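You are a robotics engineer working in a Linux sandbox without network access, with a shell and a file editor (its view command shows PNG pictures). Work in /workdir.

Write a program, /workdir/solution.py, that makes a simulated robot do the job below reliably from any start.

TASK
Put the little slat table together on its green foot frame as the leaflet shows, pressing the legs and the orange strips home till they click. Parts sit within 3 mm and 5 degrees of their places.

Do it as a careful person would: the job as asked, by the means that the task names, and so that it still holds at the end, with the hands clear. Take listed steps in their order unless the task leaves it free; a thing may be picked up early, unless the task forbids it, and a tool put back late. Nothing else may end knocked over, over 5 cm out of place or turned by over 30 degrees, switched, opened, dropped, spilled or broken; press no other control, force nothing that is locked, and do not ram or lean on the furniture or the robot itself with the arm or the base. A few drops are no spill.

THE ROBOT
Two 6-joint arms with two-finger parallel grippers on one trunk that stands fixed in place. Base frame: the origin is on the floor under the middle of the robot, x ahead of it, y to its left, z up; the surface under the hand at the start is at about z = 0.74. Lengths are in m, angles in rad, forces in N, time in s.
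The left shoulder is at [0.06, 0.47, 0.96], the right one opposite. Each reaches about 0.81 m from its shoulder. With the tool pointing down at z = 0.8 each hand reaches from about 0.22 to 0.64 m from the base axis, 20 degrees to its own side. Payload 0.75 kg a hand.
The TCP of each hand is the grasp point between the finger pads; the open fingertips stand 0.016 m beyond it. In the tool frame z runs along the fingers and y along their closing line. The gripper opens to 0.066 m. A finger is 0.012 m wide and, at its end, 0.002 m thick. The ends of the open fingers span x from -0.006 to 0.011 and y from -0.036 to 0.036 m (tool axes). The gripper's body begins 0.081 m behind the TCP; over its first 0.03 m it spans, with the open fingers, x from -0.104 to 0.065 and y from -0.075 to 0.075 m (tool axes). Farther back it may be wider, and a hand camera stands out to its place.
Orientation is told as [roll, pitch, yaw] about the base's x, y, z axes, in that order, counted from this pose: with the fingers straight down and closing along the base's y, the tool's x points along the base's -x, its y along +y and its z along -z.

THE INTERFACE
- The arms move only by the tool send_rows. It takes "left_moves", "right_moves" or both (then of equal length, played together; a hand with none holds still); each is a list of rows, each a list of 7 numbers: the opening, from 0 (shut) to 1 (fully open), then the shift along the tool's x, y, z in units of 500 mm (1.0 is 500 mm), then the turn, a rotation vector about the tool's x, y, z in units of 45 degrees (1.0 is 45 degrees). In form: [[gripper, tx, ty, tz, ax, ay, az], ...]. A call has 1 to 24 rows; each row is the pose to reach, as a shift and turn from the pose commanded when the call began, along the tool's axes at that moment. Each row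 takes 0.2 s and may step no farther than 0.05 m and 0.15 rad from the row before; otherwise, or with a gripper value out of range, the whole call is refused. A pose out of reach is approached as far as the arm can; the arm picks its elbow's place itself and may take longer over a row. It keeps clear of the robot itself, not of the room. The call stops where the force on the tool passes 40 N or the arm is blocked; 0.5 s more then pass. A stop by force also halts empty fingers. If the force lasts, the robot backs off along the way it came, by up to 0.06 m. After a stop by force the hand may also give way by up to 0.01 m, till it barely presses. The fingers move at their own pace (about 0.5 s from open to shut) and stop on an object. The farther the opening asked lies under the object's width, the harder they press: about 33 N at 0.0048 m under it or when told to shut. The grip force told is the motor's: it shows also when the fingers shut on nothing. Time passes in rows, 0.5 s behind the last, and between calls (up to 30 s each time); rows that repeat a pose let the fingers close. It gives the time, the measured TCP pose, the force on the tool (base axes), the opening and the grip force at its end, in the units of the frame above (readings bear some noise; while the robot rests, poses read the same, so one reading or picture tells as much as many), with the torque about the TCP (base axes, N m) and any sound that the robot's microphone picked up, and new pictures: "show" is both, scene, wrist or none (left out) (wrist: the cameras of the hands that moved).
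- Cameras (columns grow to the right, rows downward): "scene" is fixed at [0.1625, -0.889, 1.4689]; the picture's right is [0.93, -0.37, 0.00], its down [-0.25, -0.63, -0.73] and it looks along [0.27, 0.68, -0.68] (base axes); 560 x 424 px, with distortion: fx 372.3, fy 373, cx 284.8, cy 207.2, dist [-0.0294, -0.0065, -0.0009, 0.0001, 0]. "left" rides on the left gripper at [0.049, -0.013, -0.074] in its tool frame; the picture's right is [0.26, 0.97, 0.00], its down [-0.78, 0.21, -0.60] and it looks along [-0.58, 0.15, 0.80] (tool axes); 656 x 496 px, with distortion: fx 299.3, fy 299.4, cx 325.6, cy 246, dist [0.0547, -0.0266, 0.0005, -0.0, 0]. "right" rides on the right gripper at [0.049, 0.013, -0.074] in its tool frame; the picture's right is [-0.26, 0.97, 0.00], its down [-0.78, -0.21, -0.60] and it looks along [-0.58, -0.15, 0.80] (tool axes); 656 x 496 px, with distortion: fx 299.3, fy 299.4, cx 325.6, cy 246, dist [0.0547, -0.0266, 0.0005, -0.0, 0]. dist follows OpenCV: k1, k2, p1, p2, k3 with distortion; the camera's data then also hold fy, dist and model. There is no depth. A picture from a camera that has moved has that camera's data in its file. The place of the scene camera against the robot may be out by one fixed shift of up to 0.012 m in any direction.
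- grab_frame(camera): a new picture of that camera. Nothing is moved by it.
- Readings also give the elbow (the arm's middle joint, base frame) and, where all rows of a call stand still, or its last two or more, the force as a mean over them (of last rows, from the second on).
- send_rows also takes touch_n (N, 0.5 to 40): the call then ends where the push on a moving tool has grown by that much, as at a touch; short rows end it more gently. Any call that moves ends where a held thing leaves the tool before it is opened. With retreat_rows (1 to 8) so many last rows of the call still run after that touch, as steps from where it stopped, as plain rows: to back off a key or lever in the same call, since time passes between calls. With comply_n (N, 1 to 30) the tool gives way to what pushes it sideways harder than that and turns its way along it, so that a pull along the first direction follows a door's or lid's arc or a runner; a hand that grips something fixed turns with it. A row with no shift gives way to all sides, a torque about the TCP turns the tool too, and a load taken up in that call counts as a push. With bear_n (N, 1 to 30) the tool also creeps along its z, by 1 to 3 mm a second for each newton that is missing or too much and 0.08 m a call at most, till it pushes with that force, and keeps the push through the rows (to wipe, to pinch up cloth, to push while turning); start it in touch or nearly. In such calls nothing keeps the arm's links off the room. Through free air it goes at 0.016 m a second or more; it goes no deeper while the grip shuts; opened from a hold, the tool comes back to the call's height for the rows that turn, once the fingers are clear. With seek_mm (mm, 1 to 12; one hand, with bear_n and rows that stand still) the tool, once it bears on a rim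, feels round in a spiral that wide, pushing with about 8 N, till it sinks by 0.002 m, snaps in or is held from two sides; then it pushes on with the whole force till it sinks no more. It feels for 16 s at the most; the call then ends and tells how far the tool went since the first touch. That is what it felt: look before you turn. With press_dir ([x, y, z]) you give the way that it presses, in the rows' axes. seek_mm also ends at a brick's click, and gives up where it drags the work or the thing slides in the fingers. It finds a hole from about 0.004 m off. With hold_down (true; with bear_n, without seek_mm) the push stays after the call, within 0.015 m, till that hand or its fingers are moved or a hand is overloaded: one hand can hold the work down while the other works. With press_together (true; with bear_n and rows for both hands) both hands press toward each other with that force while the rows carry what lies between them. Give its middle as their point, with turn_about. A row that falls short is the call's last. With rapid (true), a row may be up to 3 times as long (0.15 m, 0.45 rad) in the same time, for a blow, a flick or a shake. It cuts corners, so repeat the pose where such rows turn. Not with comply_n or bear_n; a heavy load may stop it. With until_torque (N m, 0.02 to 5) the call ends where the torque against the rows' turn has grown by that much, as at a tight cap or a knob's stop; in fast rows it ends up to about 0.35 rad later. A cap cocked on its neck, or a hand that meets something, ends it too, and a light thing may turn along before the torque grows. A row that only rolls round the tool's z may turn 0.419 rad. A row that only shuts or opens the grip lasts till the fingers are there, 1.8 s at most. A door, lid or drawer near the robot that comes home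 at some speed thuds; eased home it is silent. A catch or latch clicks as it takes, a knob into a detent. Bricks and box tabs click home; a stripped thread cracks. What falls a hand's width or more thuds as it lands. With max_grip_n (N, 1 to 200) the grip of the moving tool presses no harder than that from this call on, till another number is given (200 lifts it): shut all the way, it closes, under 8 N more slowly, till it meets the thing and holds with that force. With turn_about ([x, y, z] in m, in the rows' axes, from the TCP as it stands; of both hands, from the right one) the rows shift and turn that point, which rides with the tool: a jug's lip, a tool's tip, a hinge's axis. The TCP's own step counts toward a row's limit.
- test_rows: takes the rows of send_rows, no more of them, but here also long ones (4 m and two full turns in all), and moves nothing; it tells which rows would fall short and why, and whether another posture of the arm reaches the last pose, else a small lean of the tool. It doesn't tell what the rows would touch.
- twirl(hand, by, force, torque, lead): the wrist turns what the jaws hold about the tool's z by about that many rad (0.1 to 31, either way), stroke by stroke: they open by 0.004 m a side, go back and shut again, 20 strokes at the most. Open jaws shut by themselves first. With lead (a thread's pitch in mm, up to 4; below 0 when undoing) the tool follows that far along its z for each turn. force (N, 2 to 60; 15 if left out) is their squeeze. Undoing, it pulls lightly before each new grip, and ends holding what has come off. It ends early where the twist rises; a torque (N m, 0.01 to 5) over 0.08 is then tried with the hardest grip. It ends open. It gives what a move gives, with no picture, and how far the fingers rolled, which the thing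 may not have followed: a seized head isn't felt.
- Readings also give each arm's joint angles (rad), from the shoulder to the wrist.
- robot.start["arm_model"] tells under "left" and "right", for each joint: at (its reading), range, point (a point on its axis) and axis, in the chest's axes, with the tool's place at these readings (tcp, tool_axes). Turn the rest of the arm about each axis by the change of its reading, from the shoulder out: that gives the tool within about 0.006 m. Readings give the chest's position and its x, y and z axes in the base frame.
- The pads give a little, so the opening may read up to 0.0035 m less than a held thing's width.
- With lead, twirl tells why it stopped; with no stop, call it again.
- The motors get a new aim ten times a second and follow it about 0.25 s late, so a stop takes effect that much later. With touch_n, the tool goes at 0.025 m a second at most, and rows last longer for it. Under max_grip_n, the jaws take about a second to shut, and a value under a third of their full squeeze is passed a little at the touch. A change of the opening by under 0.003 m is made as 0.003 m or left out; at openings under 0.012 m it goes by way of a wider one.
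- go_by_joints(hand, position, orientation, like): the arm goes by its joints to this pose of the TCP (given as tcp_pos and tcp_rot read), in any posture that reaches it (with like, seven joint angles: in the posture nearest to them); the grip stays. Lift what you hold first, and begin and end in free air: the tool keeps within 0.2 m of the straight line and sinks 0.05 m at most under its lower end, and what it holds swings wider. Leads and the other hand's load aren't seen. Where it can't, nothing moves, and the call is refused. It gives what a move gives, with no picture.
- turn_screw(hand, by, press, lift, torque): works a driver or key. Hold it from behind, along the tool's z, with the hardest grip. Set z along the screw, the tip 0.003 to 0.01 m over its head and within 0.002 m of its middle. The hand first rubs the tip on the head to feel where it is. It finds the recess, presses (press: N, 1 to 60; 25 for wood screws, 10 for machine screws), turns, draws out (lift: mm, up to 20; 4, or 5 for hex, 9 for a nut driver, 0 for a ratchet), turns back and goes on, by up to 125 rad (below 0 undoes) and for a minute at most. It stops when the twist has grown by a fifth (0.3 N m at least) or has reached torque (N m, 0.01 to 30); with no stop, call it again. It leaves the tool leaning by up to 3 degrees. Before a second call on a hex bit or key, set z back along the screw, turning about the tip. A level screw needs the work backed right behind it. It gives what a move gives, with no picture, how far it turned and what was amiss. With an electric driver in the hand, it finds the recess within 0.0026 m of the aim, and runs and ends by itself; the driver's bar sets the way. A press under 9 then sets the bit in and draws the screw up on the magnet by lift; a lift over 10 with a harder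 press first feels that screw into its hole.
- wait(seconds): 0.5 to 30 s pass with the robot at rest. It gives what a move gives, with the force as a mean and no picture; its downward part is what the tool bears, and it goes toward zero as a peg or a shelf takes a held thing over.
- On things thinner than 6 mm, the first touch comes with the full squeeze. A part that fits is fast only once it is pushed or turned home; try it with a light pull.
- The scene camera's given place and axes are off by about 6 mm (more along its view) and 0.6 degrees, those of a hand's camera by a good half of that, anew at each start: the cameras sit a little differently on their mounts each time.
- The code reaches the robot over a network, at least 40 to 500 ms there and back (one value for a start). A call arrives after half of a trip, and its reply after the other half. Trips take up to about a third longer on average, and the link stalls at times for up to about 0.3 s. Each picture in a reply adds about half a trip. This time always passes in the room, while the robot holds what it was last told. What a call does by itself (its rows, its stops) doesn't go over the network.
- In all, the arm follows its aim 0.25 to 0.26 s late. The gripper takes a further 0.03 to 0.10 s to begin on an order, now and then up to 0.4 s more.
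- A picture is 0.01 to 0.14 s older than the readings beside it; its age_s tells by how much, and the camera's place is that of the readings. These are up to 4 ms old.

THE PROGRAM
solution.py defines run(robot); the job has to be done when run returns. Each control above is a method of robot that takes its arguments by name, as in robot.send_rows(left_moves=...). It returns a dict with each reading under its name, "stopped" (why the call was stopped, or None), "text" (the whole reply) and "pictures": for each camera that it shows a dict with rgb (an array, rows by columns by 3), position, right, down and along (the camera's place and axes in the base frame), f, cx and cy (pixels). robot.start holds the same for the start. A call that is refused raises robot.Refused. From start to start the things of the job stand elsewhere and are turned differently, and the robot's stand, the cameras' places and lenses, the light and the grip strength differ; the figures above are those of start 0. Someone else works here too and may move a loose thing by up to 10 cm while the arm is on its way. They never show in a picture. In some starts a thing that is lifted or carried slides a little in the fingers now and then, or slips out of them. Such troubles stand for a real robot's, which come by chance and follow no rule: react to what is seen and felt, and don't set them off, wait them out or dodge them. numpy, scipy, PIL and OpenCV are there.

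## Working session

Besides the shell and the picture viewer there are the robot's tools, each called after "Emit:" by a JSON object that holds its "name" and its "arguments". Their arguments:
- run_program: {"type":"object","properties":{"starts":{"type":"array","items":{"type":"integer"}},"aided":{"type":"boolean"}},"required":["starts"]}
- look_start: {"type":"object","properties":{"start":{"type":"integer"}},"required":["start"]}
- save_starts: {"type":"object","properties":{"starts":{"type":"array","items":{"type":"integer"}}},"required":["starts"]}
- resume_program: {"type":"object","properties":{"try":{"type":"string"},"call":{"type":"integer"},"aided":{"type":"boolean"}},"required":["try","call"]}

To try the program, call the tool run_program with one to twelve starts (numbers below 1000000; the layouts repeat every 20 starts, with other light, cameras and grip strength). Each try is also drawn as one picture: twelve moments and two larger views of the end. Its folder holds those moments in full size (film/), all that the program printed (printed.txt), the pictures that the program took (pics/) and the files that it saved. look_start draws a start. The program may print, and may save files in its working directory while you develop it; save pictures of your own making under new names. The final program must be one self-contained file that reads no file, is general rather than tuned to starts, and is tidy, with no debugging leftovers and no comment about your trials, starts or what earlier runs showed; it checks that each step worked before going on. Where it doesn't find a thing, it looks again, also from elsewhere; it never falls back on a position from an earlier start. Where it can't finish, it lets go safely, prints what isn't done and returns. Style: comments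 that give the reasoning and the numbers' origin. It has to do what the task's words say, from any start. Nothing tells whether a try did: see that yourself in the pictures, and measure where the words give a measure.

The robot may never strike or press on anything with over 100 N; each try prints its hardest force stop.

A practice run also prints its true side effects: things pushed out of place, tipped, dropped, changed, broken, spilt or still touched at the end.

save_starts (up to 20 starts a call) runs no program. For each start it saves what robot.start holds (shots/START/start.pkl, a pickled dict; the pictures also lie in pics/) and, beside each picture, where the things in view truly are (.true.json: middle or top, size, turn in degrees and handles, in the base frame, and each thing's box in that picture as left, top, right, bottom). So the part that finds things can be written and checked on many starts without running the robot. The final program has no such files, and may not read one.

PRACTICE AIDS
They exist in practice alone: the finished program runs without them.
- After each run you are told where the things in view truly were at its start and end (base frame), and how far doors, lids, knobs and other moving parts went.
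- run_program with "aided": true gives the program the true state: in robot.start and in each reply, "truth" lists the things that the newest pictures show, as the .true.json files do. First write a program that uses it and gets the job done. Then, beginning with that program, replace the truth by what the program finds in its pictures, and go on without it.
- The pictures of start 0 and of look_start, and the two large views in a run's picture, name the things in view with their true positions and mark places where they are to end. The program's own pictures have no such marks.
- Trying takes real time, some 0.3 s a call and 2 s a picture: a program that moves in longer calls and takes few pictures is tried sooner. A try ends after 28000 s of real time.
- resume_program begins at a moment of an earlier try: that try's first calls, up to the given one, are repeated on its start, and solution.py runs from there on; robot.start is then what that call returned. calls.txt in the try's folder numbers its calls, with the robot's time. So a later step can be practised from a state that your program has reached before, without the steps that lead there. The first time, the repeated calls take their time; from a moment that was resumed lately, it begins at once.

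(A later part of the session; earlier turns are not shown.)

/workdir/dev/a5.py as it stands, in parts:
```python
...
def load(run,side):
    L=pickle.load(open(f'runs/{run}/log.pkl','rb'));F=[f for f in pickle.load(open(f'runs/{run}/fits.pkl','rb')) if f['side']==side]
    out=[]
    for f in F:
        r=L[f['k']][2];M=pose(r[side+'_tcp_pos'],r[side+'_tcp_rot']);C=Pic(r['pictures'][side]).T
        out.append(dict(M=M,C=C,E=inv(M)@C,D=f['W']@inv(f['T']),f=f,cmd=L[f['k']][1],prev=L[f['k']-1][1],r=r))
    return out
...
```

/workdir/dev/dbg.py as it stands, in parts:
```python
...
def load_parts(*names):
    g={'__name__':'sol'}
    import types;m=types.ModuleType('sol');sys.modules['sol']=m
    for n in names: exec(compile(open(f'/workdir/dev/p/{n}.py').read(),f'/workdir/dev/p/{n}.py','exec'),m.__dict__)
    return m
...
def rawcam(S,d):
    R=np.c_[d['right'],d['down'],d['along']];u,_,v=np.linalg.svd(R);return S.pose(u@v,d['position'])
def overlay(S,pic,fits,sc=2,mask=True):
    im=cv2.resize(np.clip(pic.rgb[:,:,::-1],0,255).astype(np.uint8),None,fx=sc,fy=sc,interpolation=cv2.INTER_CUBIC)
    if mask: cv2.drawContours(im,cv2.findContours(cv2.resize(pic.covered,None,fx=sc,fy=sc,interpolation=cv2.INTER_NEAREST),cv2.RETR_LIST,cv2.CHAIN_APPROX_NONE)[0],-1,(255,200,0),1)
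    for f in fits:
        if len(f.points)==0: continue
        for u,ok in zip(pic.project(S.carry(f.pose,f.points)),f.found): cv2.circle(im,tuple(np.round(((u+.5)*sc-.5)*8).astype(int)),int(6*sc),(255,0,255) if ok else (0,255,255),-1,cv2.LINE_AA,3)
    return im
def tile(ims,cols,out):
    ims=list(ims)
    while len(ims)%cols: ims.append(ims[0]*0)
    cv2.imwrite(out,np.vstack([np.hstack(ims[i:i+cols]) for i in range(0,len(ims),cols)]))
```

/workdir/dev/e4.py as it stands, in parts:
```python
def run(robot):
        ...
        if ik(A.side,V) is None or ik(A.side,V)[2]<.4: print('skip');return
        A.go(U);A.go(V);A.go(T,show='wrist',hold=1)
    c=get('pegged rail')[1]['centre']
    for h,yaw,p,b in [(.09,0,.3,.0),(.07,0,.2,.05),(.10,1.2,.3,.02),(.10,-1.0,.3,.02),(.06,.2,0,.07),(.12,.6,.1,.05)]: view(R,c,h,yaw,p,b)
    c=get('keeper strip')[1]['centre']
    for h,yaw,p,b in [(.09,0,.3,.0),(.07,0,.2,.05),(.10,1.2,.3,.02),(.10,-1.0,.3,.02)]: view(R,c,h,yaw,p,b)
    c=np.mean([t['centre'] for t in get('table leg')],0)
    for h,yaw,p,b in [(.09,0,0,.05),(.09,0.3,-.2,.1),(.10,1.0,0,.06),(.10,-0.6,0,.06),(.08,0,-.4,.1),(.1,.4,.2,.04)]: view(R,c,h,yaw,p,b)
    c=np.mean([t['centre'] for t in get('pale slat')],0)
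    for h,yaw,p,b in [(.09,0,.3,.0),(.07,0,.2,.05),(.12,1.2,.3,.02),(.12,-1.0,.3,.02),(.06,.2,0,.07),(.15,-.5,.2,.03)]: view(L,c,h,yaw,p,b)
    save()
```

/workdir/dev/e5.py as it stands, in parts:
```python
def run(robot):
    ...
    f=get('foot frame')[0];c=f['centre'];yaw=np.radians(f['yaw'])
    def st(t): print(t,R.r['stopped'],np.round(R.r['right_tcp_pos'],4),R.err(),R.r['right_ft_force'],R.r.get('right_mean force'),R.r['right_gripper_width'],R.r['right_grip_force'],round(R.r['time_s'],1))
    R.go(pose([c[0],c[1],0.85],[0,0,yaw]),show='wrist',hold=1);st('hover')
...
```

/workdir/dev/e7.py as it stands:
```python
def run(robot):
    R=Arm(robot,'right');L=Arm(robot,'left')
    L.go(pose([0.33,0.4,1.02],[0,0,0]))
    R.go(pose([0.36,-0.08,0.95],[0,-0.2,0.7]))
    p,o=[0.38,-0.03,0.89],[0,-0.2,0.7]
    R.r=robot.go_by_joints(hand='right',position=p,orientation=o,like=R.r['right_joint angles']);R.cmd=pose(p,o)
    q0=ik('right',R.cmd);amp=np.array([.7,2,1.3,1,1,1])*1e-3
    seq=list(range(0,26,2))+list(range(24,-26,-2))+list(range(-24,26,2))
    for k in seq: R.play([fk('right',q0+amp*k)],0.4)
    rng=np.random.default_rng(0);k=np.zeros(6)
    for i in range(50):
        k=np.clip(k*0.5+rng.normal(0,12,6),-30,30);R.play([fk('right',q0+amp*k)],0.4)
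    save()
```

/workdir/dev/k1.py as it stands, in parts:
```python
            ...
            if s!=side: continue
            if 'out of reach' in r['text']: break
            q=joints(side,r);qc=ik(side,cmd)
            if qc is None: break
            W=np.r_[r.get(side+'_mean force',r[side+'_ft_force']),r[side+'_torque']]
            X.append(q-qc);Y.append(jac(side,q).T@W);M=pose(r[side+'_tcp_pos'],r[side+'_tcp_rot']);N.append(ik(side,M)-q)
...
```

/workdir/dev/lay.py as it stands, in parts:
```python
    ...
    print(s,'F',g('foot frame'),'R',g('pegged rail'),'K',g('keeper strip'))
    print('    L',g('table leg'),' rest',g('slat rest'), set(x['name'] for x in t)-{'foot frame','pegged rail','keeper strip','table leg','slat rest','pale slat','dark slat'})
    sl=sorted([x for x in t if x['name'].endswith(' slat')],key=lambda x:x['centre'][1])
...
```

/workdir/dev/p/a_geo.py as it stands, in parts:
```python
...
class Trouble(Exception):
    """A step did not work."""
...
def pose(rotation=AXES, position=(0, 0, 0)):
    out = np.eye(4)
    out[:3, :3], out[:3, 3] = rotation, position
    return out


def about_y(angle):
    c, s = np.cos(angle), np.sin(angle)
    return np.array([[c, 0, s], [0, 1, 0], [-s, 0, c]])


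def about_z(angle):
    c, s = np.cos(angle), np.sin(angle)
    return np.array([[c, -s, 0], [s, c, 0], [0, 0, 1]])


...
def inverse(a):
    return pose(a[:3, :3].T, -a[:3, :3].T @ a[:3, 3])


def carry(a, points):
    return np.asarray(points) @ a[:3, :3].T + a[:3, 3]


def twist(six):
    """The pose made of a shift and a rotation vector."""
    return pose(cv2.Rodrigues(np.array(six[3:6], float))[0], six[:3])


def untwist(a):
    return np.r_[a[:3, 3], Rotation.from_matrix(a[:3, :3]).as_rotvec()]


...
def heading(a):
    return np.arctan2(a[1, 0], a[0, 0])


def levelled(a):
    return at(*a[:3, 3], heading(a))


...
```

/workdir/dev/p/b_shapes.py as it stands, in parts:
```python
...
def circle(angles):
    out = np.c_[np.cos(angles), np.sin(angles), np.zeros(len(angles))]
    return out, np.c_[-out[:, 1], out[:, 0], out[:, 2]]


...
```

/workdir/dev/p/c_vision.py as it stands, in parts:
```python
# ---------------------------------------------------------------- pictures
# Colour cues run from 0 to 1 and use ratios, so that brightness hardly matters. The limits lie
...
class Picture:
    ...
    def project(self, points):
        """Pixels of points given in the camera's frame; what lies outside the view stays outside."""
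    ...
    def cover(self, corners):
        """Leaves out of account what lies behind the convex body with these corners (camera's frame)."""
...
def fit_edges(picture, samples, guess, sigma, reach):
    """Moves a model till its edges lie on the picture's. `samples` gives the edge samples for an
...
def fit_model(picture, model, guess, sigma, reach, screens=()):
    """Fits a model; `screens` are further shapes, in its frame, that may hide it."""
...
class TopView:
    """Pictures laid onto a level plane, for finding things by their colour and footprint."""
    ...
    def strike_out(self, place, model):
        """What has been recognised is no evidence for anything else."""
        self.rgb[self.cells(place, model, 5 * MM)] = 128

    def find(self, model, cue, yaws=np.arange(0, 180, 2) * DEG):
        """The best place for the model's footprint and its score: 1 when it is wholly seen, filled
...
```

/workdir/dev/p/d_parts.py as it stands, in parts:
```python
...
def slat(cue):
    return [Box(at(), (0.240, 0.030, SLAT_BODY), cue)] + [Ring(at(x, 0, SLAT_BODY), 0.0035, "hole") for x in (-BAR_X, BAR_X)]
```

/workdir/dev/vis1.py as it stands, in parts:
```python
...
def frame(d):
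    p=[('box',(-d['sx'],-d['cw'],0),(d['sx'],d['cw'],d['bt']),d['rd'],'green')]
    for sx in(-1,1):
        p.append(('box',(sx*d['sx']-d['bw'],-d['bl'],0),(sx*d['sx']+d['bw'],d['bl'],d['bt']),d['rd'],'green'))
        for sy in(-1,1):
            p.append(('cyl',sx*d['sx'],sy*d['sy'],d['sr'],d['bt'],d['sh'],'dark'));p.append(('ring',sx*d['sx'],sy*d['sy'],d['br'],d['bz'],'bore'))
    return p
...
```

```bash
cd /workdir/dev/p; cat > e_arm.py <<'EOF'
# ---------------------------------------------------------------- the arms
# Link lengths and joint ranges are those of the robot's arm model; the ranges keep a little spare.

UPPER_ARM = np.array([0.05955, 0, 0.3])
FOREARM, HAND = 0.3, 0.1997
JOINT_LOW = np.array([-2.6, -1.5, 0.36, -2.6, 0.25, -2.98])
JOINT_HIGH = np.array([2.6, 1.17, 2.75, 2.6, 2.12, 2.98])
OPENING = 0.066
FINGERS_DOWN = np.diag([-1.0, 1.0, -1.0])

# Measured by moving each joint to and fro in small steps, and by pressing on the table:
PLAY = np.array([5, 15, 5, 2, 2, 5]) * 1e-3         # half the band in which friction holds a joint, rad
SAG = np.array([0, 18, 7, 0, 0, 0]) * 1e-3          # middle of that band (reading less command), rad
SCATTER = np.array([1.3, 3, 3]) * 1e-3              # how unevenly the three big joints step, rad
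STIFFNESS = np.array([150, 270, 200, 40, 60, 8.0])  # N m per rad

# The finger's outline as the hand's camera sees it: x, y (outward from its pad) and z in the tool
# frame, mm. Each edge is start, end and the direction out of the finger.
FINGER_EDGES = np.array([[[7.0, 0, 16.2], [0.0, 0, 16.2], [0, 0, 1]],
                         [[-2.1, 0.2, 14.4], [-16.4, 4.1, -25.4], [-1, 0, 0]],
                         [[8.7, 3.4, 14.0], [15.3, 17.0, -18.2], [1, 1, 0.5]]]) * MM
FINGER_BODIES = [np.array(corners) * MM for corners in (
    [[8.3, 0, 16.2], [8.3, 2.5, 16.2], [-1.5, 0, 16.2], [-1.5, 2.5, 16.2],
     [21, 7, -45], [21, 29, -45], [-27, 7, -55], [-27, 30, -55]],
    [[x, y, z] for x, z in ((17, -27), (26, -38), (29, -46), (29, -56), (10, -56)) for y in (5.5, 27)],
    [[x, y, z] for x in (-30, 25) for y in (6, 30) for z in (-50, -80)])]
PAD = np.array([3.4, 0, 16.2]) * MM  # middle of the fingertips' end, tool frame


def forward(shoulder, q):
    upper = about_z(q[0]) @ about_y(q[1])
    fore = upper @ about_y(q[2])
    tool = fore @ about_z(q[3]) @ about_y(q[4]) @ about_z(q[5])
    return pose(tool, shoulder + upper @ UPPER_ARM + FOREARM * fore[:, 2] + HAND * tool[:, 2])


def backward(shoulder, tools):
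    """Joint angles (elbow up) for one tool pose or an array of them. Beyond reach, the elbow's
    angle runs on below its range."""
    wrist = tools[..., :3, 3] - HAND * tools[..., :3, 2] - shoulder
    x, y, z = np.moveaxis(wrist, -1, 0)
    upper, crank = np.linalg.norm(UPPER_ARM), np.arctan2(UPPER_ARM[0], UPPER_ARM[2])
    cosine = (x * x + y * y + z * z - upper ** 2 - FOREARM ** 2) / (2 * upper * FOREARM)
    bend = np.arccos(np.clip(cosine, -1, 1))
    turn = np.arctan2(y, x)
    lean = np.arctan2(np.hypot(x, y), z) - np.arctan2(FOREARM * np.sin(bend), upper + FOREARM * np.cos(bend)) - crank
    slope = lean + bend + crank
    fore = Rotation.from_euler("ZY", np.stack([turn, slope], -1).reshape(-1, 2)).as_matrix()
    hand = np.swapaxes(fore.reshape(tools.shape[:-2] + (3, 3)), -1, -2) @ tools[..., :3, :3]
    return np.stack([turn, lean, bend + crank - np.maximum(cosine - 1, 0), np.arctan2(hand[..., 1, 2], hand[..., 0, 2]),
                     np.arccos(np.clip(hand[..., 2, 2], -1, 1)), np.arctan2(hand[..., 2, 1], -hand[..., 2, 0])], -1)


def jacobian(function, q):
    here = function(q)
    return np.stack([gap(here, function(q + 1e-6 * unit)) / 1e-6 for unit in np.eye(6)], 1)


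def tool_at(position, yaw=0.0, tilt=0.0):
    """Fingers down and closing across the heading `yaw`, then swung forward by `tilt`."""
    return pose(about_z(yaw) @ about_y(-tilt) @ FINGERS_DOWN, position)


def between(a, b, share):
    step = gap(a, b) * share
    return pose(twist(step)[:3, :3] @ a[:3, :3], a[:3, 3] + step[:3])


class Arm:
    """One arm with its camera. Poses given to it and by it are true ones, unless they are called aims."""

    def __init__(self, robot, side):
        self.robot, self.side = robot, side
        self.sign = 1 if side == "left" else -1
        self.shoulder = np.array([0.06, 0.47 * self.sign, 0.96])
        # What the readings get wrong: six joint zeros, a twist of the tool, the shoulder's height.
        self.errors = np.zeros(13)
        # The hand's camera in the tool frame, from the robot's data sheet till the fingers tell better.
        s = self.sign
        axes = np.array([[0.2562 * s, 0.9666, 0], [-0.7758, 0.2056 * s, -0.5966], [-0.5767, 0.1528 * s, 0.8025]])
        self.eye = pose(Rotation.from_matrix(axes.T).as_matrix(), (0.0487, -0.0128 * s, -0.0738))
        self.sag = SAG.copy()
        self.opening = OPENING
        self.read(robot.start)
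        self.aim, self.aim_known = forward(self.shoulder, self.q - self.sag), False

    # -- what the arm knows of itself

    def read(self, reply):
        """The joint angles and the TCP are read with separate noise, so both are merged."""
        def reading(name):
            return np.array(reply[f"{self.side}_{name}"])

        self.reply = reply
        q = reading("joint angles")[[0, 1, 3, 4, 5, 6]] * [-self.sign, 1, 1, -self.sign, 1, -self.sign]
        tcp = pose(Rotation.from_euler("xyz", reading("tcp_rot")).as_matrix() @ FINGERS_DOWN, reading("tcp_pos"))
        weights = np.array([3.5] * 3 + [1] * 3)  # noise: 0.16 mm and 0.55 mrad, against 0.55 mrad a joint
        slopes = jacobian(lambda a: forward(self.shoulder, a), q) * weights[:, None]
        miss = gap(forward(self.shoulder, q), tcp) * weights
        self.q = q + np.linalg.solve(slopes.T @ slopes + np.eye(6), slopes.T @ miss)
        self.width = float(reading("gripper_width"))
        self.force = np.array(reply.get(f"{self.side}_mean force", reading("ft_force")))

    def tool(self, q=None, errors=None):
        q, errors = self.q if q is None else q, self.errors if errors is None else errors
        return forward(self.shoulder + errors[12] * AXES[2], q + errors[:6]) @ twist(errors[6:12])

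    def joints_for(self, tools):
        shoulder = self.shoulder + self.errors[12] * AXES[2]
        return backward(shoulder, tools @ inverse(twist(self.errors[6:12]))) - self.errors[:6]

    def spare(self, tools):
        """How far, in rad, the tightest joint is from the end of its range."""
        q = self.joints_for(tools)
        return np.minimum(q - JOINT_LOW, JOINT_HIGH - q).min(-1)

    # -- seeing

    def picture(self):
        reply = self.robot.grab_frame(camera=self.side)
        self.read({**self.reply, **reply})
        picture = Picture(reply["pictures"][self.side])
        picture.q, picture.width = self.q, self.width
        return self.mask(picture)

    def mask(self, picture):
        picture.covered[:] = 0
        for body, side in itertools.product(FINGER_BODIES, (-1, 1)):
            picture.cover(carry(inverse(self.eye), (body + [0, picture.width / 2, 0]) * [1, side, 1]))
        return picture

    def camera(self, picture):
        return self.tool(picture.q) @ self.eye

    def find_eye(self, pictures):
        """The camera sits some millimetres off its stated place; the fingers' outline shows where."""
        columns = [[], [], []]
        for (start, end, out), side in itertools.product(FINGER_EDGES, (-1, 1)):
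            points = np.linspace(start, end, 10 if start[2] == end[2] else 30) + [0, pictures[0].width / 2, 0]
            for column, item in zip(columns, (points, (end - start) * 20, out / MM)):
                column.append(np.broadcast_to(item, points.shape) * [1, side, 1])
        edges = [np.vstack(column) for column in columns]
        edges += [np.full(len(edges[0]), "finger"), np.ones(len(edges[0]))]
        fits = []
        for picture in pictures:
            picture.covered[:] = 0
            fits.append(fit_edges(picture, lambda eye: edges, inverse(self.eye), [4 * MM] * 3 + [0.006] * 3, 40))
        good = [fit for fit in fits if fit.share() > max(0.5, 0.85 * max(f.share() for f in fits))]
        if not good:
            raise Trouble(f"the {self.side} camera does not show its fingers clearly")
        self.eye = self.eye @ twist(np.median([untwist(inverse(fit.pose @ self.eye)) for fit in good], axis=0))
        for picture in pictures:
            self.mask(picture)

    # -- moving

    def play(self, aims, **options):
        """Sends aims as rows. Returns why the robot stopped, if it did."""
        for first in range(0, len(aims), 24):
            batch = aims[first:first + 24]
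            scale = np.array([0.5] * 3 + [np.pi / 4] * 3)
            rows = [[self.opening / OPENING, *map(float, untwist(inverse(self.aim) @ aim) / scale)] for aim in batch]
            self.read(self.robot.send_rows(**{f"{self.side}_moves": rows}, show="none", **options))
            self.aim = batch[-1]
            if self.reply["stopped"] or "out of reach" in self.reply["text"]:
                # The robot has put its aim about where the tool is, without telling exactly where.
                self.aim, self.aim_known = forward(self.shoulder, self.q), False
                return self.reply["stopped"] or "out of reach"
        return None

    def learn_aim(self):
        """Makes the robot's aim known again by giving it outright. Only for free air."""
        turn = Rotation.from_matrix(self.aim[:3, :3] @ FINGERS_DOWN).as_euler("xyz")
        self.read(self.robot.go_by_joints(hand=self.side, position=self.aim[:3, 3].tolist(), orientation=turn.tolist(),
                                          like=list(self.reply[f"{self.side}_joint angles"])))
        self.aim_known = not self.reply["stopped"]

    def drive(self, waypoints, pace=0.03):
        """Goes through joint angles (as they will read) in rows of at most `pace` m and 0.13 rad.
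        Each joint's command leads by the play on the side toward which it moves."""
        command, previous, aims = backward(self.shoulder, self.aim), self.q, []
        for q in waypoints:
            goal = q - self.sag + PLAY * np.tanh((q - previous) / 0.004)
            fine = [forward(self.shoulder, command + share * (goal - command)) for share in np.linspace(0, 1, 9)]
            size = np.array([untwist(inverse(a) @ b) for a, b in zip(fine, fine[1:])]) * 8
            count = int(np.ceil(max(np.linalg.norm(size[:, :3], axis=1).max() / pace,
                                    np.linalg.norm(size[:, 3:], axis=1).max() / 0.13, 1)))
            aims += [forward(self.shoulder, command + k / count * (goal - command)) for k in range(1, count + 1)]
            command, previous = goal, q
        stop = self.play(aims)
        if stop:
            raise Trouble(f"the {self.side} arm stopped: {stop}")

    def line(self, start, goal, pace=0.03):
        size = gap(start, goal)
        count = int(np.ceil(max(np.linalg.norm(size[:3]) / (0.95 * pace), np.linalg.norm(size[3:]) / 0.12, 1)))
        tools = np.array([between(start, goal, k / count) for k in range(1, count + 1)])
        # High up and far out the arm cannot hold the tool upright: it is drawn in toward the shoulder.
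        for tool in tools:
            inward = (self.shoulder - tool[:3, 3]) * [1, 1, 0]
            for _ in range(40):
                if self.joints_for(tool)[2] > JOINT_LOW[2] - 0.02:
                    break
                tool[:3, 3] += 2 * MM * inward / np.linalg.norm(inward)
        return list(self.joints_for(tools))

    def glide(self, *goals, pace=0.03):
        """Straight lines through the goals."""
        stations = [self.tool(), *goals]
        self.drive([q for a, b in zip(stations, goals) for q in self.line(a, b, pace)], pace)

    def travel(self, goal, height):
        """Up to `height`, across by the joints, and down to the goal."""
        def raised(tool):
            return at(z=max(0, height - tool[2, 3])) @ tool

        if not self.aim_known:
            self.glide(raised(self.tool()))
            self.learn_aim()
        up = self.line(self.tool(), raised(self.tool()))
        down = self.line(goal, raised(goal))[::-1] + [self.joints_for(goal)]
        across = []
        for share in (0.25, 0.5, 0.75):
            middle = self.tool(up[-1] + share * (down[0] - up[-1]))
            across.append(self.line(middle, raised(middle))[-1])
        far = np.abs(down[0] - up[-1]).max() > 0.3
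        self.drive(up + across * int(far) + down)

    def grip(self, opening, **options):
        self.opening = float(np.clip(opening, 0, OPENING))
        self.play([self.aim], **options)

    def miss(self, goal, held):
        """How far the goal lies from the frame `held` (given in the tool's), along the goal's axes."""
        return np.kron(np.eye(2), goal[:3, :3].T) @ gap(self.tool() @ held, goal)

    def nudge(self, goal, held, tolerance, learn=True):
        """One small step toward the goal. The big joints step unevenly, so each is left held by its
        friction unless moving it promises to do better than the wrist alone can."""
        slopes = np.kron(np.eye(2), goal[:3, :3].T) @ jacobian(lambda q: self.tool(q) @ held, self.q) / tolerance[:, None]
        miss = self.miss(goal, held) / tolerance
        choices = []
        for big in itertools.product((False, True), repeat=3):
            moving = np.array(big + (True,) * 3)
            step = np.zeros(6)
            step[moving] = np.linalg.lstsq(slopes[:, moving], miss, rcond=None)[0]
            spread = ((slopes[:, :3] * SCATTER * big) ** 2).sum()
            choices.append((((miss - slopes @ step) ** 2).sum() + spread, moving, step))
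        _, moving, step = min(choices, key=lambda choice: choice[0])
        wanted = self.q + step
        self.drive([wanted], pace=0.01)
        if learn:
            self.sag += np.clip(self.q - wanted, -0.015, 0.015) * np.where(moving, [0.7, 0.7, 0.7, 0.4, 0.4, 0.4], 0.7)

    def settle(self, goal, tolerance, held=np.eye(4), tries=8):
        """Nudges till the miss is within the tolerance (m and rad, along the goal's axes)."""
        for _ in range(tries):
            if (np.abs(self.miss(goal, held)) < tolerance).all():
                return True
            self.nudge(goal, held, tolerance)
        return bool((np.abs(self.miss(goal, held)) < tolerance).all())


def calibrate(arms, sightings):
    """Finds the arms' errors from sightings (arm, picture, fit, stay) of the foot frame: it lies flat
    on the table, and in the same place in all sightings of one stay."""
    stays = sorted({stay for *_, stay in sightings})
    places = {stay: levelled(arm.camera(picture) @ fit.pose) for arm, picture, fit, stay in sightings}
    # Joint zeros are off by a few degrees; the tool and the shoulder are nearly where they should be.
    sigma = np.tile([0.015] * 3 + [0.04] * 3 + [1.5 * MM] * 3 + [0.004] * 3 + [2 * MM], len(arms))
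    noise = np.diag([0.3 * MM] * 3 + [0.003, 0.003, 0.001]) ** 2
    roots = [np.linalg.cholesky(np.linalg.inv(np.linalg.inv(fit.information + np.eye(6)) + noise)).T
             for _, _, fit, _ in sightings]

    def unpack(x):
        return (dict(zip(arms, x[:len(sigma)].reshape(-1, 13))),
                {stay: at(*(places[stay][:2, 3] + shift[:2]), TABLE, heading(places[stay]) + shift[2])
                 for stay, shift in zip(stays, x[len(sigma):].reshape(-1, 3))})

    def misses(x):
        errors, frames = unpack(x)
        return np.concatenate([x[:len(sigma)] / sigma] + [
            root @ untwist(inverse(arm.tool(picture.q, errors[arm]) @ arm.eye @ fit.pose) @ frames[stay])
            for (arm, picture, fit, stay), root in zip(sightings, roots)])

    start = np.concatenate([arm.errors for arm in arms] + [np.zeros(3 * len(stays))])
    solution = least_squares(misses, start, loss="soft_l1", f_scale=2, x_scale=0.01)
    errors, frames = unpack(solution.x)
    for arm in arms:
        arm.errors = errors[arm]
    return frames, np.linalg.norm(solution.fun[len(sigma):].reshape(-1, 6), axis=1)


EOF
cd /workdir; cat > /tmp/t.py <<'EOF'
import sys;sys.path.insert(0,'dev')
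from dbg import *
import time
S=load_parts('a_geo','b_shapes','c_vision','d_parts','e_arm')
class Rb: pass
ims=[]
for s in range(20):
    r=Rb();r.start=pickle.load(open(f'shots/{s}/start.pkl','rb'))
    for side in ('right','left'):
        A=S.Arm(r,side);p=S.Picture(r.start['pictures'][side]);p.q=A.q;p.width=A.width;E=A.eye.copy();t=time.time()
        d=S.untwist(S.inverse(A.camera(p))@rawcam(S,r.start['pictures'][side]))*1000
        keep=[];f0=S.fit_edges
        S.fit_edges=lambda *a:(keep.append(f0(*a)),keep[-1])[1]
        try: A.find_eye([p])
        except S.Trouble as e: print(e)
        S.fit_edges=f0
        print(s,side,round(keep[0].share(),2),S.gap(E,A.eye)*1000,d,round(time.time()-t,2))
        if s in(5,19,2): ims.append(overlay(S,p,keep,1))
        assert np.abs(A.joints_for(A.tool())-A.q).max()<1e-6
tile(ims,3,'v/a.png')
EOF
python /tmp/t.py
```

```text
0 right 0.92 [ 0.34  1.83  1.14 -1.55 -4.05  2.4 ] [-0.22  0.05 -0.09  0.08  1.31  0.5 ] 0.03
0 left 0.9 [-3.9   1.66  0.5  -1.84  0.46 -5.84] [-0.02  0.37  0.75 -1.44  1.12 -0.05] 0.03
1 right 0.95 [-1.4  -4.81  0.38 -3.94  1.43  1.4 ] [-0.19 -0.27 -0.25  0.73 -0.69  0.1 ] 0.03
1 left 0.97 [-1.56  0.51 -2.96 -8.53  0.97 -1.99] [-0.77  0.2   0.63  1.1  -0.56  0.08] 0.03
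2 right 0.95 [ 1.42  2.75  1.75  0.12 -3.98  1.13] [-0.03  0.35  0.25 -2.49 -0.21 -0.03] 0.03
2 left 0.95 [ 2.95 -0.43 -7.35 -0.35 -1.42  2.09] [ 0.68 -0.19 -0.04 -2.66 -1.44 -0.23] 0.03
3 right 0.94 [ 0.64  2.15 -1.31 -0.09  2.83 -0.91] [ 0.02 -0.31 -0.06  0.74  0.41  1.81] 0.03
3 left 0.94 [ 1.44 -0.13  2.55 -2.24  4.17 -0.39] [-0.56  0.59  0.29 -0.99  0.1   1.87] 0.02
4 right 0.92 [-0.83  0.78  0.85 -1.67 -2.    0.73] [-0.1  -0.17  0.05 -1.43  0.89  0.05] 0.03
4 left 0.92 [-0.26  2.05 -0.8  -1.9  -0.08 -0.66] [-0.48  0.64  0.53 -1.91  0.2  -0.57] 0.02
5 right 0.95 [ 1.45  4.07 -4.01 -3.31  0.97 -0.84] [ 0.3  -0.28 -0.25 -0.47  0.8   1.34] 0.03
5 left 0.96 [ 2.54 -1.62 -1.08 -4.72  0.34  6.21] [-1.03 -0.22  0.17  0.72 -0.04  0.63] 0.03
6 right 0.94 [-0.58  0.98  2.34  1.78  0.54  1.56] [-0.47 -0.31 -0.45 -0.54 -1.2  -0.66] 0.03
6 left 0.94 [-2.78 -0.55  6.03 -6.24  2.65 -3.37] [ 0.09  0.9   0.99 -1.11 -1.56 -0.77] 0.03
7 right 0.96 [ 2.88  3.63 -3.56 -2.42 -0.17 -1.91] [-0.25  0.08  0.13 -1.76 -1.83  0.91] 0.02
7 left 0.84 [-1.76  1.4   4.08 -0.5   4.03 -1.13] [ 0.64 -0.25  0.4  -1.45 -1.36  0.72] 0.02
8 right 0.92 [-1.95  0.36 -1.25  2.63 -0.76 -0.66] [ 0.68 -0.07 -0.42 -0.84  0.76 -0.36] 0.02
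8 left 0.83 [ 2.77  1.06  1.44 -2.11 -2.26 13.12] [-0.93 -0.82 -0.01  0.43  0.72 -0.45] 0.02
9 right 0.94 [ 4.05  1.61 -6.64  1.28  3.93  2.34] [ 0.24  0.03 -0.36 -0.93 -1.26  0.18] 0.02
9 left 0.97 [-2.39 -2.14  4.26 -0.34 -1.51  4.54] [-0.77 -0.14 -0.02  0.23 -1.37 -0.39] 0.03
10 right 0.97 [ 0.97  1.52  1.07 -1.   -0.58 -3.03] [-0.31  0.17  0.15 -0.08  1.03 -0.79] 0.03
10 left 0.69 [ 2.64  2.39  7.34 -6.4  -3.24 16.92] [ 0.27 -0.03  0.51 -0.31  2.04 -0.91] 0.02
11 right 0.94 [-1.84  0.03  2.76  0.63 -3.43 -0.9 ] [ 0.19 -0.21 -0.07 -2.12 -0.27  0.35] 0.03
11 left 0.94 [-0.87 -0.77  0.96  0.79  4.54  1.74] [-1.01  0.05  0.11 -1.11 -0.76 -0.2 ] 0.03
12 right 0.94 [-3.8   0.78 -1.9  -2.07  2.16 -1.33] [-0.34  0.21  0.02  1.17  1.21 -0.06] 0.03
12 left 0.91 [ 0.08 -0.06 -0.18 -1.94 -1.43  0.4 ] [ 0.54  0.58  0.68 -0.35  2.45 -0.02] 0.03
13 right 0.93 [ 2.   -1.33  1.24 -1.31 -0.29  3.76] [ 0.5  -0.35 -0.31  1.27  0.46  0.28] 0.03
13 left 0.97 [ 0.59 -0.41 -0.63 -0.73  1.65  0.86] [-1.18  0.27  0.43  0.05  1.74 -0.48] 0.02
14 right 0.9 [-0.3   1.61 -2.2   0.83 -0.72 -3.77] [ 0.61 -0.24  0.01 -0.92  0.6   0.55] 0.03
14 left 0.92 [ 2.37 -1.42 -8.3  -2.65 -1.74 -1.78] [-0.71 -0.56 -0.33 -0.75 -0.23  0.1 ] 0.02
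15 right 0.94 [-1.21 -1.15 -1.59 -0.81 -0.79 -3.6 ] [ 0.74 -0.04 -0.09  0.48 -0.83  0.59] 0.03
15 left 0.76 [ 0.97  0.65  5.39 -3.16 -2.5  15.28] [-0.3  -0.84 -0.39  0.8   0.72  0.66] 0.03
16 right 0.94 [ 3.44  0.94 -1.9   0.26  2.55 -0.93] [ 0.84  0.03 -0.22 -0.99 -1.56  1.66] 0.03
16 left 0.82 [ 0.31  0.51  3.74 -3.2  -0.03 20.16] [-1.01 -0.25  0.24 -0.81 -1.42  0.23] 0.02
17 right 0.89 [-0.8   2.59 -7.18  3.06  0.29 -6.26] [ 0.8  -0.57  0.12 -1.07 -0.81 -0.27] 0.03
17 left 0.73 [-0.71  0.72  2.31 -2.88 -3.07 16.07] [-0.35 -0.96 -0.1  -0.64 -2.02 -1.1 ] 0.03
18 right 0.96 [ 1.17  2.55 -4.88  0.02 -4.54 -2.02] [-0.24 -0.06 -0.33 -1.52 -2.33  0.5 ] 0.03
18 left 0.92 [-1.24 -0.15  8.82 -3.02  0.92 -1.56] [ 0.24  0.49  0.52 -0.16 -1.43  1.05] 0.02
19 right 0.96 [-6.89 -0.89  7.2  -3.42 -2.88 -4.07] [-0.28 -0.01  0.04 -1.84  0.45 -0.65] 0.03
19 left 0.93 [-0.91  1.75  2.7  -3.47 -0.78  2.11] [ 0.07  0.53  0.37 -1.    0.25 -1.28] 0.02
```

View /workdir/v/a.png

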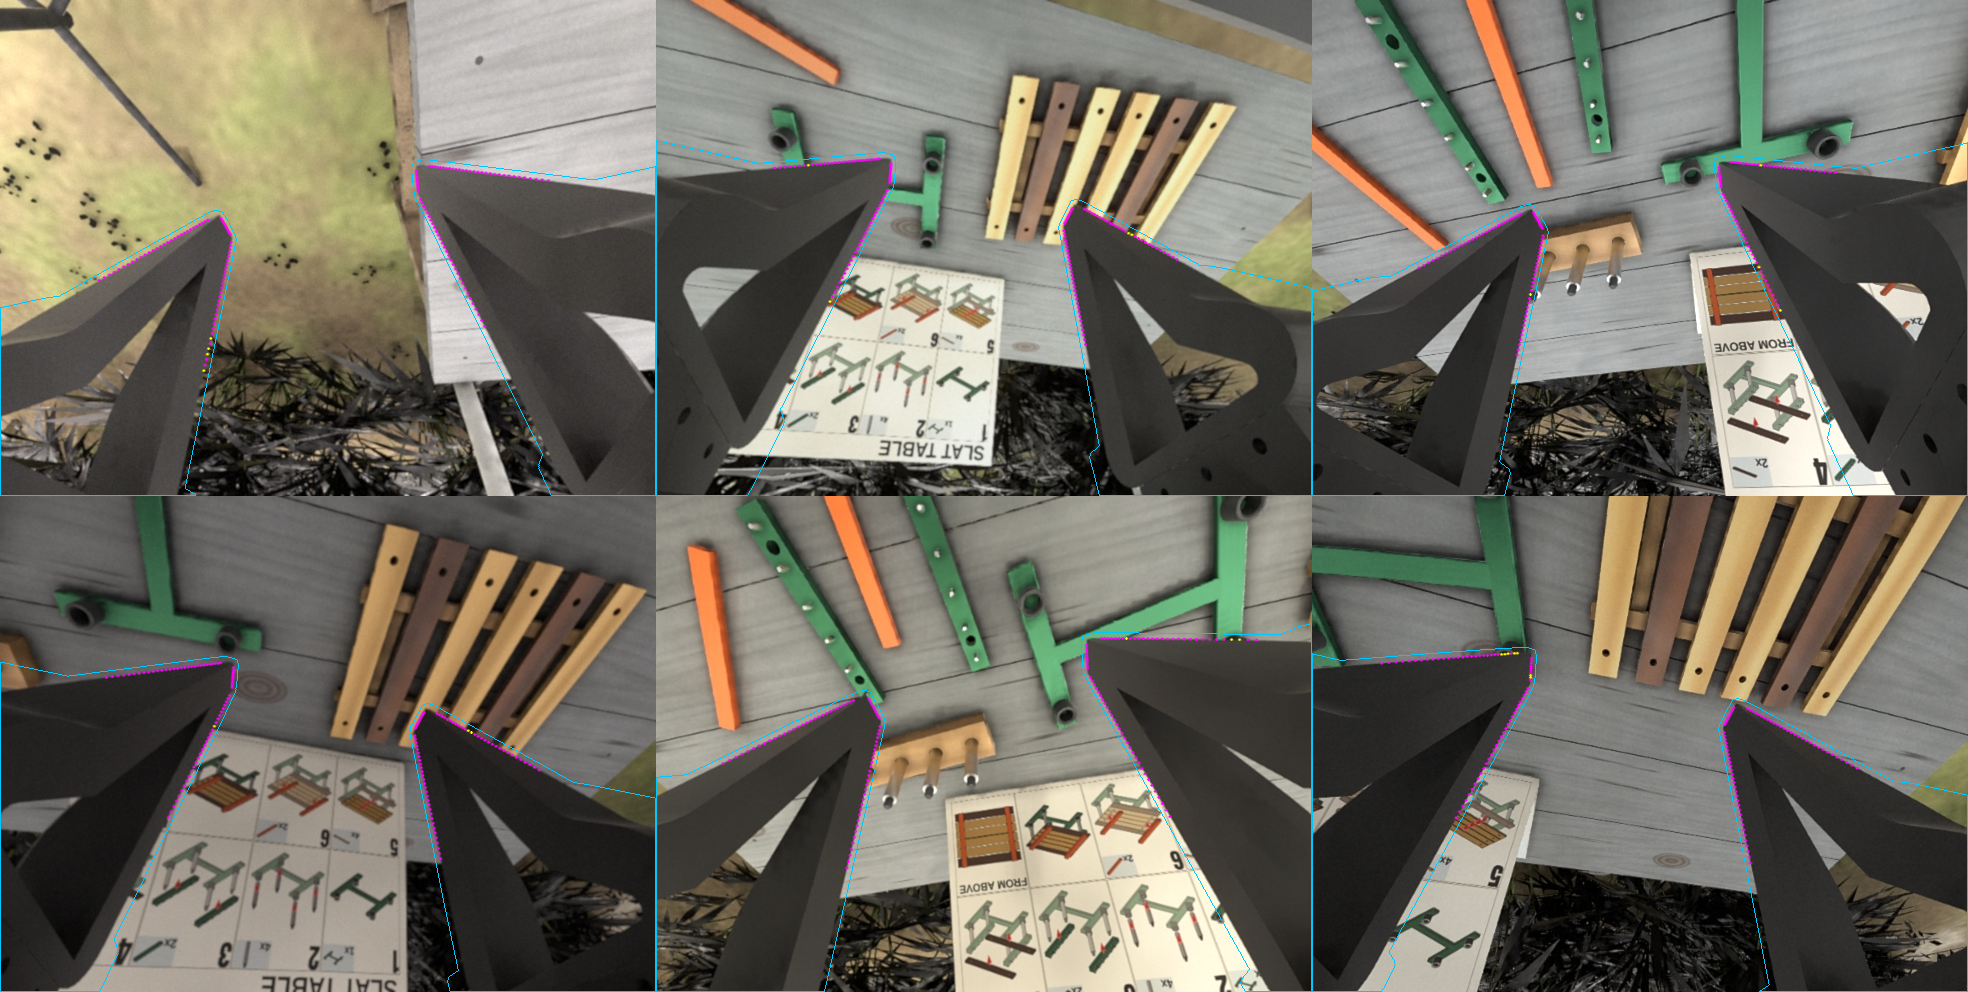

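```bash
cd /workdir/dev/p; python - <<'EOF'
s=open('e_arm.py').read()
s=s.replace('''        good = [fit for fit in fits if fit.share() > max(0.5, 0.85 * max(f.share() for f in fits))]
''','''        good = sorted((fit for fit in fits if fit.share() > 0.6), key=Fit.share)[-3:]
''')
s=s.replace('''    def find_eye(self''','''    def viewpoint(self, point, yaw, tilt, distance, ahead=20 * DEG):
        """The tool pose that shows the point `ahead` of the fingers' direction. Up to about
        24 degrees the picture is free of the fingers."""
        seen = self.eye[:3, 3] * [1, 0, 1] + distance * np.array([-np.sin(ahead), 0, np.cos(ahead)])
        return tool_at(point, yaw, tilt) @ at(*-seen)

    def bearing(self, point):
        return np.arctan2(point[1] - self.shoulder[1], point[0] - self.shoulder[0])

    def find_eye(self''')
open('e_arm.py','w').write(s)
EOF
cat > g_job.py <<'EOF'
# ---------------------------------------------------------------- the job

WORK_X, WORK_Y = (0.13, 0.78), (-0.72, 0.68)  # what the arms can reach of the table
CRUISE = 0.95


@dataclass
class Thing:
    name: str
    model: list
    cue: object
    place: np.ndarray = None


class Job:
    def __init__(self, robot):
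        self.robot = robot
        self.right, self.left = Arm(robot, "right"), Arm(robot, "left")
        self.arms = (self.right, self.left)
        self.frame = None
        self.sightings, self.stay = [], 0

    def park(self, arm):
        arm.travel(tool_at((0.30, 0.45 * arm.sign, 1.02)), CRUISE)

    def survey(self, arm):
        """Pictures of the arm's side of the table, and of the middle, from 0.4 m above."""
        pictures = []
        for x, y, yaw, tilt in ((0.25, 0.30, 0, -5), (0.39, 0.32, 0, 0), (0.52, 0.32, 0, 10), (0.33, 0.10, -30, 0)):
            arm.travel(tool_at((x, y * arm.sign, 1.05), yaw * DEG * arm.sign, tilt * DEG), CRUISE)
            pictures.append(arm.picture())
        return pictures

    def sight_frame(self, arm, picture, search):
        """Fits the bare frame, free in all six directions, and improves the calibration with it."""
        camera, guess = arm.camera(picture), self.frame
        if search:
            score, guess = TopView([(picture, camera)], WORK_X, (-0.4, 0.4), TABLE + 0.012).find(FRAME, green, np.arange(0, 180, 4) * DEG)
            guess = at(z=TABLE) @ guess
            if self.frame is not None and guess[:3, 0] @ self.frame[:3, 0] < 0:
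                guess = guess @ at(yaw=np.pi)
        fit = fit_model(picture, FRAME, inverse(camera) @ guess, [0.015] * 3 + [0.06] * 3, 20 if search else 12)
        log("frame", arm.side, search and round(score, 2), len(fit.found), round(fit.share(), 2), pic=(picture, fit))
        if fit.share() < 0.45 or fit.found.sum() < 100:
            return False
        self.sightings.append((arm, picture, fit, self.stay))
        frames, misses = calibrate(self.arms, self.sightings)
        self.frame = frames[self.stay]
        log("  misses", misses)
        return True

    def view_frame(self, arm, views):
        seen = 0
        for yaw, tilt, distance in views:
            for lean in (0, 10, 20):
                goal = arm.viewpoint(self.frame[:3, 3], arm.bearing(self.frame[:3, 3]) + yaw * DEG, (tilt + lean) * DEG, distance)
                goal[2, 3] = max(goal[2, 3], 0.90)
                if arm.spare(goal) > 0.05:
                    arm.travel(goal, 0.93)
                    picture = arm.picture()
                    seen += self.sight_frame(arm, picture, False) or self.sight_frame(arm, picture, True)
                    break
        return seen

    def get_bearings(self):
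        views = []
        for arm in self.arms:
            self.park(arm)
        for arm in self.arms:
            pictures = self.survey(arm)
            arm.find_eye(pictures)
            for picture in pictures[::-1]:
                if self.sight_frame(arm, picture, True):
                    break
            self.view_frame(arm, ((0, -5, 0.27), (-45, 5, 0.24), (45, 5, 0.24), (0, 25, 0.27)))
            self.park(arm)
            views += [(arm, picture) for picture in pictures]
        top = TopView([(picture, arm.camera(picture)) for arm, picture in views], WORK_X, WORK_Y, TABLE + 0.016)
        log("top", top=top)
        top.strike_out(self.frame, FRAME)
        self.things = []
        for name, model, cue, count in (("pale slat", slat("pale"), pale, 4), ("dark slat", slat("brown"), brown, 2),
                                        ("holder", HOLDER, pale, 1), ("rail", RAIL, green, 2), ("strip", STRIP, orange, 2)):
            for _ in range(count):
                score, place = top.find(model, cue)
                top.strike_out(place, model)
                log(name, round(score, 2), place[:2, 3], round(heading(place) / DEG))
                self.things.append(Thing(name, model, cue, place))


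EOF
cat > ../harness.py <<'EOF'
# ---- development harness (not part of the final program)
import pickle, os, time, traceback
np.set_printoptions(precision=3, suppress=True, linewidth=200)
REC = []; NPIC = [0]; OUT = globals().get('OUT', '.'); QUIET = [False]
def _overlay(pic, fits, sc=1.5):
    im = cv2.resize(np.clip(pic.rgb[:, :, ::-1], 0, 255).astype(np.uint8), None, fx=sc, fy=sc, interpolation=cv2.INTER_CUBIC)
    cv2.drawContours(im, cv2.findContours(cv2.resize(pic.covered, None, fx=sc, fy=sc, interpolation=cv2.INTER_NEAREST), cv2.RETR_LIST, cv2.CHAIN_APPROX_NONE)[0], -1, (255, 200, 0), 1)
    for f in fits:
        if f is None or len(f.points) == 0: continue
        for u, ok in zip(pic.project(carry(f.pose, f.points)), f.found):
            cv2.circle(im, tuple(np.round(((u + .5) * sc - .5) * 8).astype(int)), 9, (255, 0, 255) if ok else (0, 255, 255), -1, cv2.LINE_AA, 3)
    return im
def log(*a, pic=None, top=None):
    tag = ''
    if pic is not None or top is not None:
        NPIC[0] += 1; tag = f'[{NPIC[0]:03d}]'; os.makedirs(OUT + '/dbg', exist_ok=True)
        im = _overlay(pic[0], pic[1:]) if pic is not None else cv2.resize(top.rgb[::-1, ::-1, ::-1].astype(np.uint8), None, fx=2, fy=2)
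        cv2.imwrite(f'{OUT}/dbg/{NPIC[0]:03d}.jpg', im)
    with open(OUT + '/log.txt', 'a') as f: print(f'#{len(REC)}', *a, tag, file=f)
class Recorder:
    """Records all replies; the first ones may come from an earlier record."""
    def __init__(self, robot, earlier=None, upto=0):
        self.robot, self.earlier, self.upto = robot, earlier, upto
        self.start = earlier['start'] if earlier else robot.start
        self.Refused = getattr(robot, 'Refused', Exception)
    def __getattr__(self, name):
        def call(**kw):
            if self.earlier and len(REC) < self.upto:
                n, k, r = self.earlier['calls'][len(REC)]
                assert n == name, (len(REC), n, name)
            else:
                r = getattr(self.robot, name)(**kw)
            REC.append((name, kw, r))
            if r.get('stopped'): log('STOPPED', r['stopped'][:200])
            snd = [l for l in r['text'].split('\n') if 'sound' in l.lower() or 'heard' in l.lower()]
            if snd: log('SOUND', snd)
            return r
        return call
def dev_run(robot, body, resume=None):
    earlier = pickle.load(open(resume[0], 'rb')) if resume else None
    rec = Recorder(robot, earlier, resume[1] if resume else 0)
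    try: body(rec)
    except BaseException:
        log(traceback.format_exc()); print(traceback.format_exc()[-600:])
    if robot is not None: pickle.dump({'start': rec.start, 'calls': REC}, open('rec.pkl', 'wb'))
EOF
cd /workdir; cat > dev/mk.sh <<'EOF'
#!/bin/bash
# mk.sh experiment.py : builds solution.py from the parts, the harness and an experiment
cd /workdir; cat dev/p/[a-z]_*.py dev/harness.py $1 > solution.py; python -m py_compile solution.py
EOF
chmod +x dev/mk.sh; cat > dev/x1.py <<'EOF'
def body(robot):
    print(os.getcwd(), os.path.exists('/workdir/runs/009_start5/log.pkl'), os.cpu_count())
    t=time.time();job=Job(robot);job.get_bearings()
    log(job.frame[:2,3],heading(job.frame)/DEG,job.right.errors*1000,job.left.errors*1000);print(time.time()-t)
def run(robot): dev_run(robot, body)
EOF
dev/mk.sh dev/x1.py
```

```text
(no output)
```

Emit:
{"name": "run_program", "arguments": {"starts": [1,8], "aided": true}}

```text
start 1: the program ran to its end; ended at 74 s after 40 calls; force stops 0; side effects: none; picture: runs/010_start1/film.png
truly, at the start (base frame, m): foot frame middle [0.398, 0.109, 0.757], turned 109.0 degrees; pegged rail middle [0.368, -0.08, 0.754], turned -100.0 degrees; pegged rail middle [0.372, -0.224, 0.754], turned -84.0 degrees; dark slat middle [0.387, 0.499, 0.756], turned -6.0 degrees; pale slat middle [0.392, 0.549, 0.756], turned -6.0 degrees; pale slat middle [0.382, 0.449, 0.756], turned -6.0 degrees; pale slat middle [0.376, 0.399, 0.756], turned -6.0 degrees; pale slat middle [0.365, 0.3, 0.756], turned -6.0 degrees; dark slat middle [0.371, 0.35, 0.756], turned -6.0 degrees; table leg middle [0.587, -0.094, 0.797], turned -100.0 degrees; table leg middle [0.578, -0.143, 0.797], turned -100.0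 degrees; table leg middle [0.569, -0.192, 0.797], turned -100.0 degrees; table leg middle [0.56, -0.242, 0.797], turned -100.0 degrees; keeper strip middle [0.384, -0.169, 0.746], turned -90.0 degrees; keeper strip middle [0.419, -0.402, 0.746], turned -6.0 degrees; slat rest middle [0.379, 0.424, 0.746], turned -96.0 degrees
truly, at the end (base frame, m): foot frame middle [0.398, 0.109, 0.757], turned 109.0 degrees; pegged rail middle [0.368, -0.08, 0.754], turned -100.0 degrees; pegged rail middle [0.372, -0.224, 0.754], turned -84.0 degrees; dark slat middle [0.387, 0.499, 0.756], turned -6.0 degrees; pale slat middle [0.392, 0.549, 0.756], turned -6.0 degrees; pale slat middle [0.382, 0.449, 0.756], turned -6.0 degrees; pale slat middle [0.376, 0.399, 0.756], turned -6.0 degrees; pale slat middle [0.365, 0.3, 0.756], turned -6.0 degrees; dark slat middle [0.371, 0.35, 0.756], turned -6.0 degrees; table leg middle [0.587, -0.094, 0.797], turned -100.0 degrees; table leg middle [0.578, -0.143, 0.797], turned -100.0 degrees; table leg middle [0.569, -0.192, 0.797], turned -100.0 degrees; table leg middle [0.56, -0.242, 0.797], turned -100.0 degrees; keeper strip middle [0.384, -0.169, 0.746], turned -90.0 degrees; keeper strip middle [0.419, -0.402, 0.746], turned -6.0 degrees; slat rest middle [0.379, 0.424, 0.746], turned -96.0 degrees
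/workdir/runs/010_start1 True 2
59.37963342666626

start 8: the program ran to its end; ended at 89 s after 40 calls; force stops 0; side effects: none; picture: runs/010_start8/film.png
truly, at the start (base frame, m): foot frame middle [0.518, 0.019, 0.757], turned -105.0 degrees; pegged rail middle [0.329, -0.157, 0.754], turned -80.0 degrees; pegged rail middle [0.369, -0.278, 0.754], turned -95.0 degrees; dark slat middle [0.401, 0.4, 0.756], turned 11.0 degrees; pale slat middle [0.392, 0.45, 0.756], turned 11.0 degrees; pale slat middle [0.411, 0.351, 0.756], turned 11.0 degrees; pale slat middle [0.42, 0.302, 0.756], turned 11.0 degrees; pale slat middle [0.439, 0.204, 0.756], turned 11.0 degrees; dark slat middle [0.43, 0.253, 0.756], turned 11.0 degrees; table leg middle [0.563, -0.187, 0.797], turned -97.0 degrees; table leg middle [0.557, -0.237, 0.797], turned -97.0 degrees; table leg middle [0.55, -0.286, 0.797], turned -97.0 degrees; table leg middle [0.544, -0.336, 0.797], turned -97.0 degrees; keeper strip middle [0.39, -0.443, 0.746], turned 82.0 degrees; keeper strip middle [0.377, -0.366, 0.746], turned -92.0 degrees; slat rest middle [0.416, 0.327, 0.746], turned -79.0 degrees
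truly, at the end (base frame, m): foot frame middle [0.518, 0.019, 0.757], turned -105.0 degrees; pegged rail middle [0.329, -0.157, 0.754], turned -80.0 degrees; pegged rail middle [0.369, -0.278, 0.754], turned -95.0 degrees; dark slat middle [0.401, 0.4, 0.756], turned 11.0 degrees; pale slat middle [0.392, 0.45, 0.756], turned 11.0 degrees; pale slat middle [0.411, 0.351, 0.756], turned 11.0 degrees; pale slat middle [0.42, 0.302, 0.756], turned 11.0 degrees; pale slat middle [0.439, 0.204, 0.756], turned 11.0 degrees; dark slat middle [0.43, 0.253, 0.756], turned 11.0 degrees; table leg middle [0.563, -0.187, 0.797], turned -97.0 degrees; table leg middle [0.557, -0.237, 0.797], turned -97.0 degrees; table leg middle [0.55, -0.286, 0.797], turned -97.0 degrees; table leg middle [0.544, -0.336, 0.797], turned -97.0 degrees; keeper strip middle [0.39, -0.443, 0.746], turned 82.0 degrees; keeper strip middle [0.377, -0.366, 0.746], turned -92.0 degrees; slat rest middle [0.416, 0.327, 0.746], turned -79.0 degrees
/workdir/runs/010_start8 True 2
68.55202913284302
```

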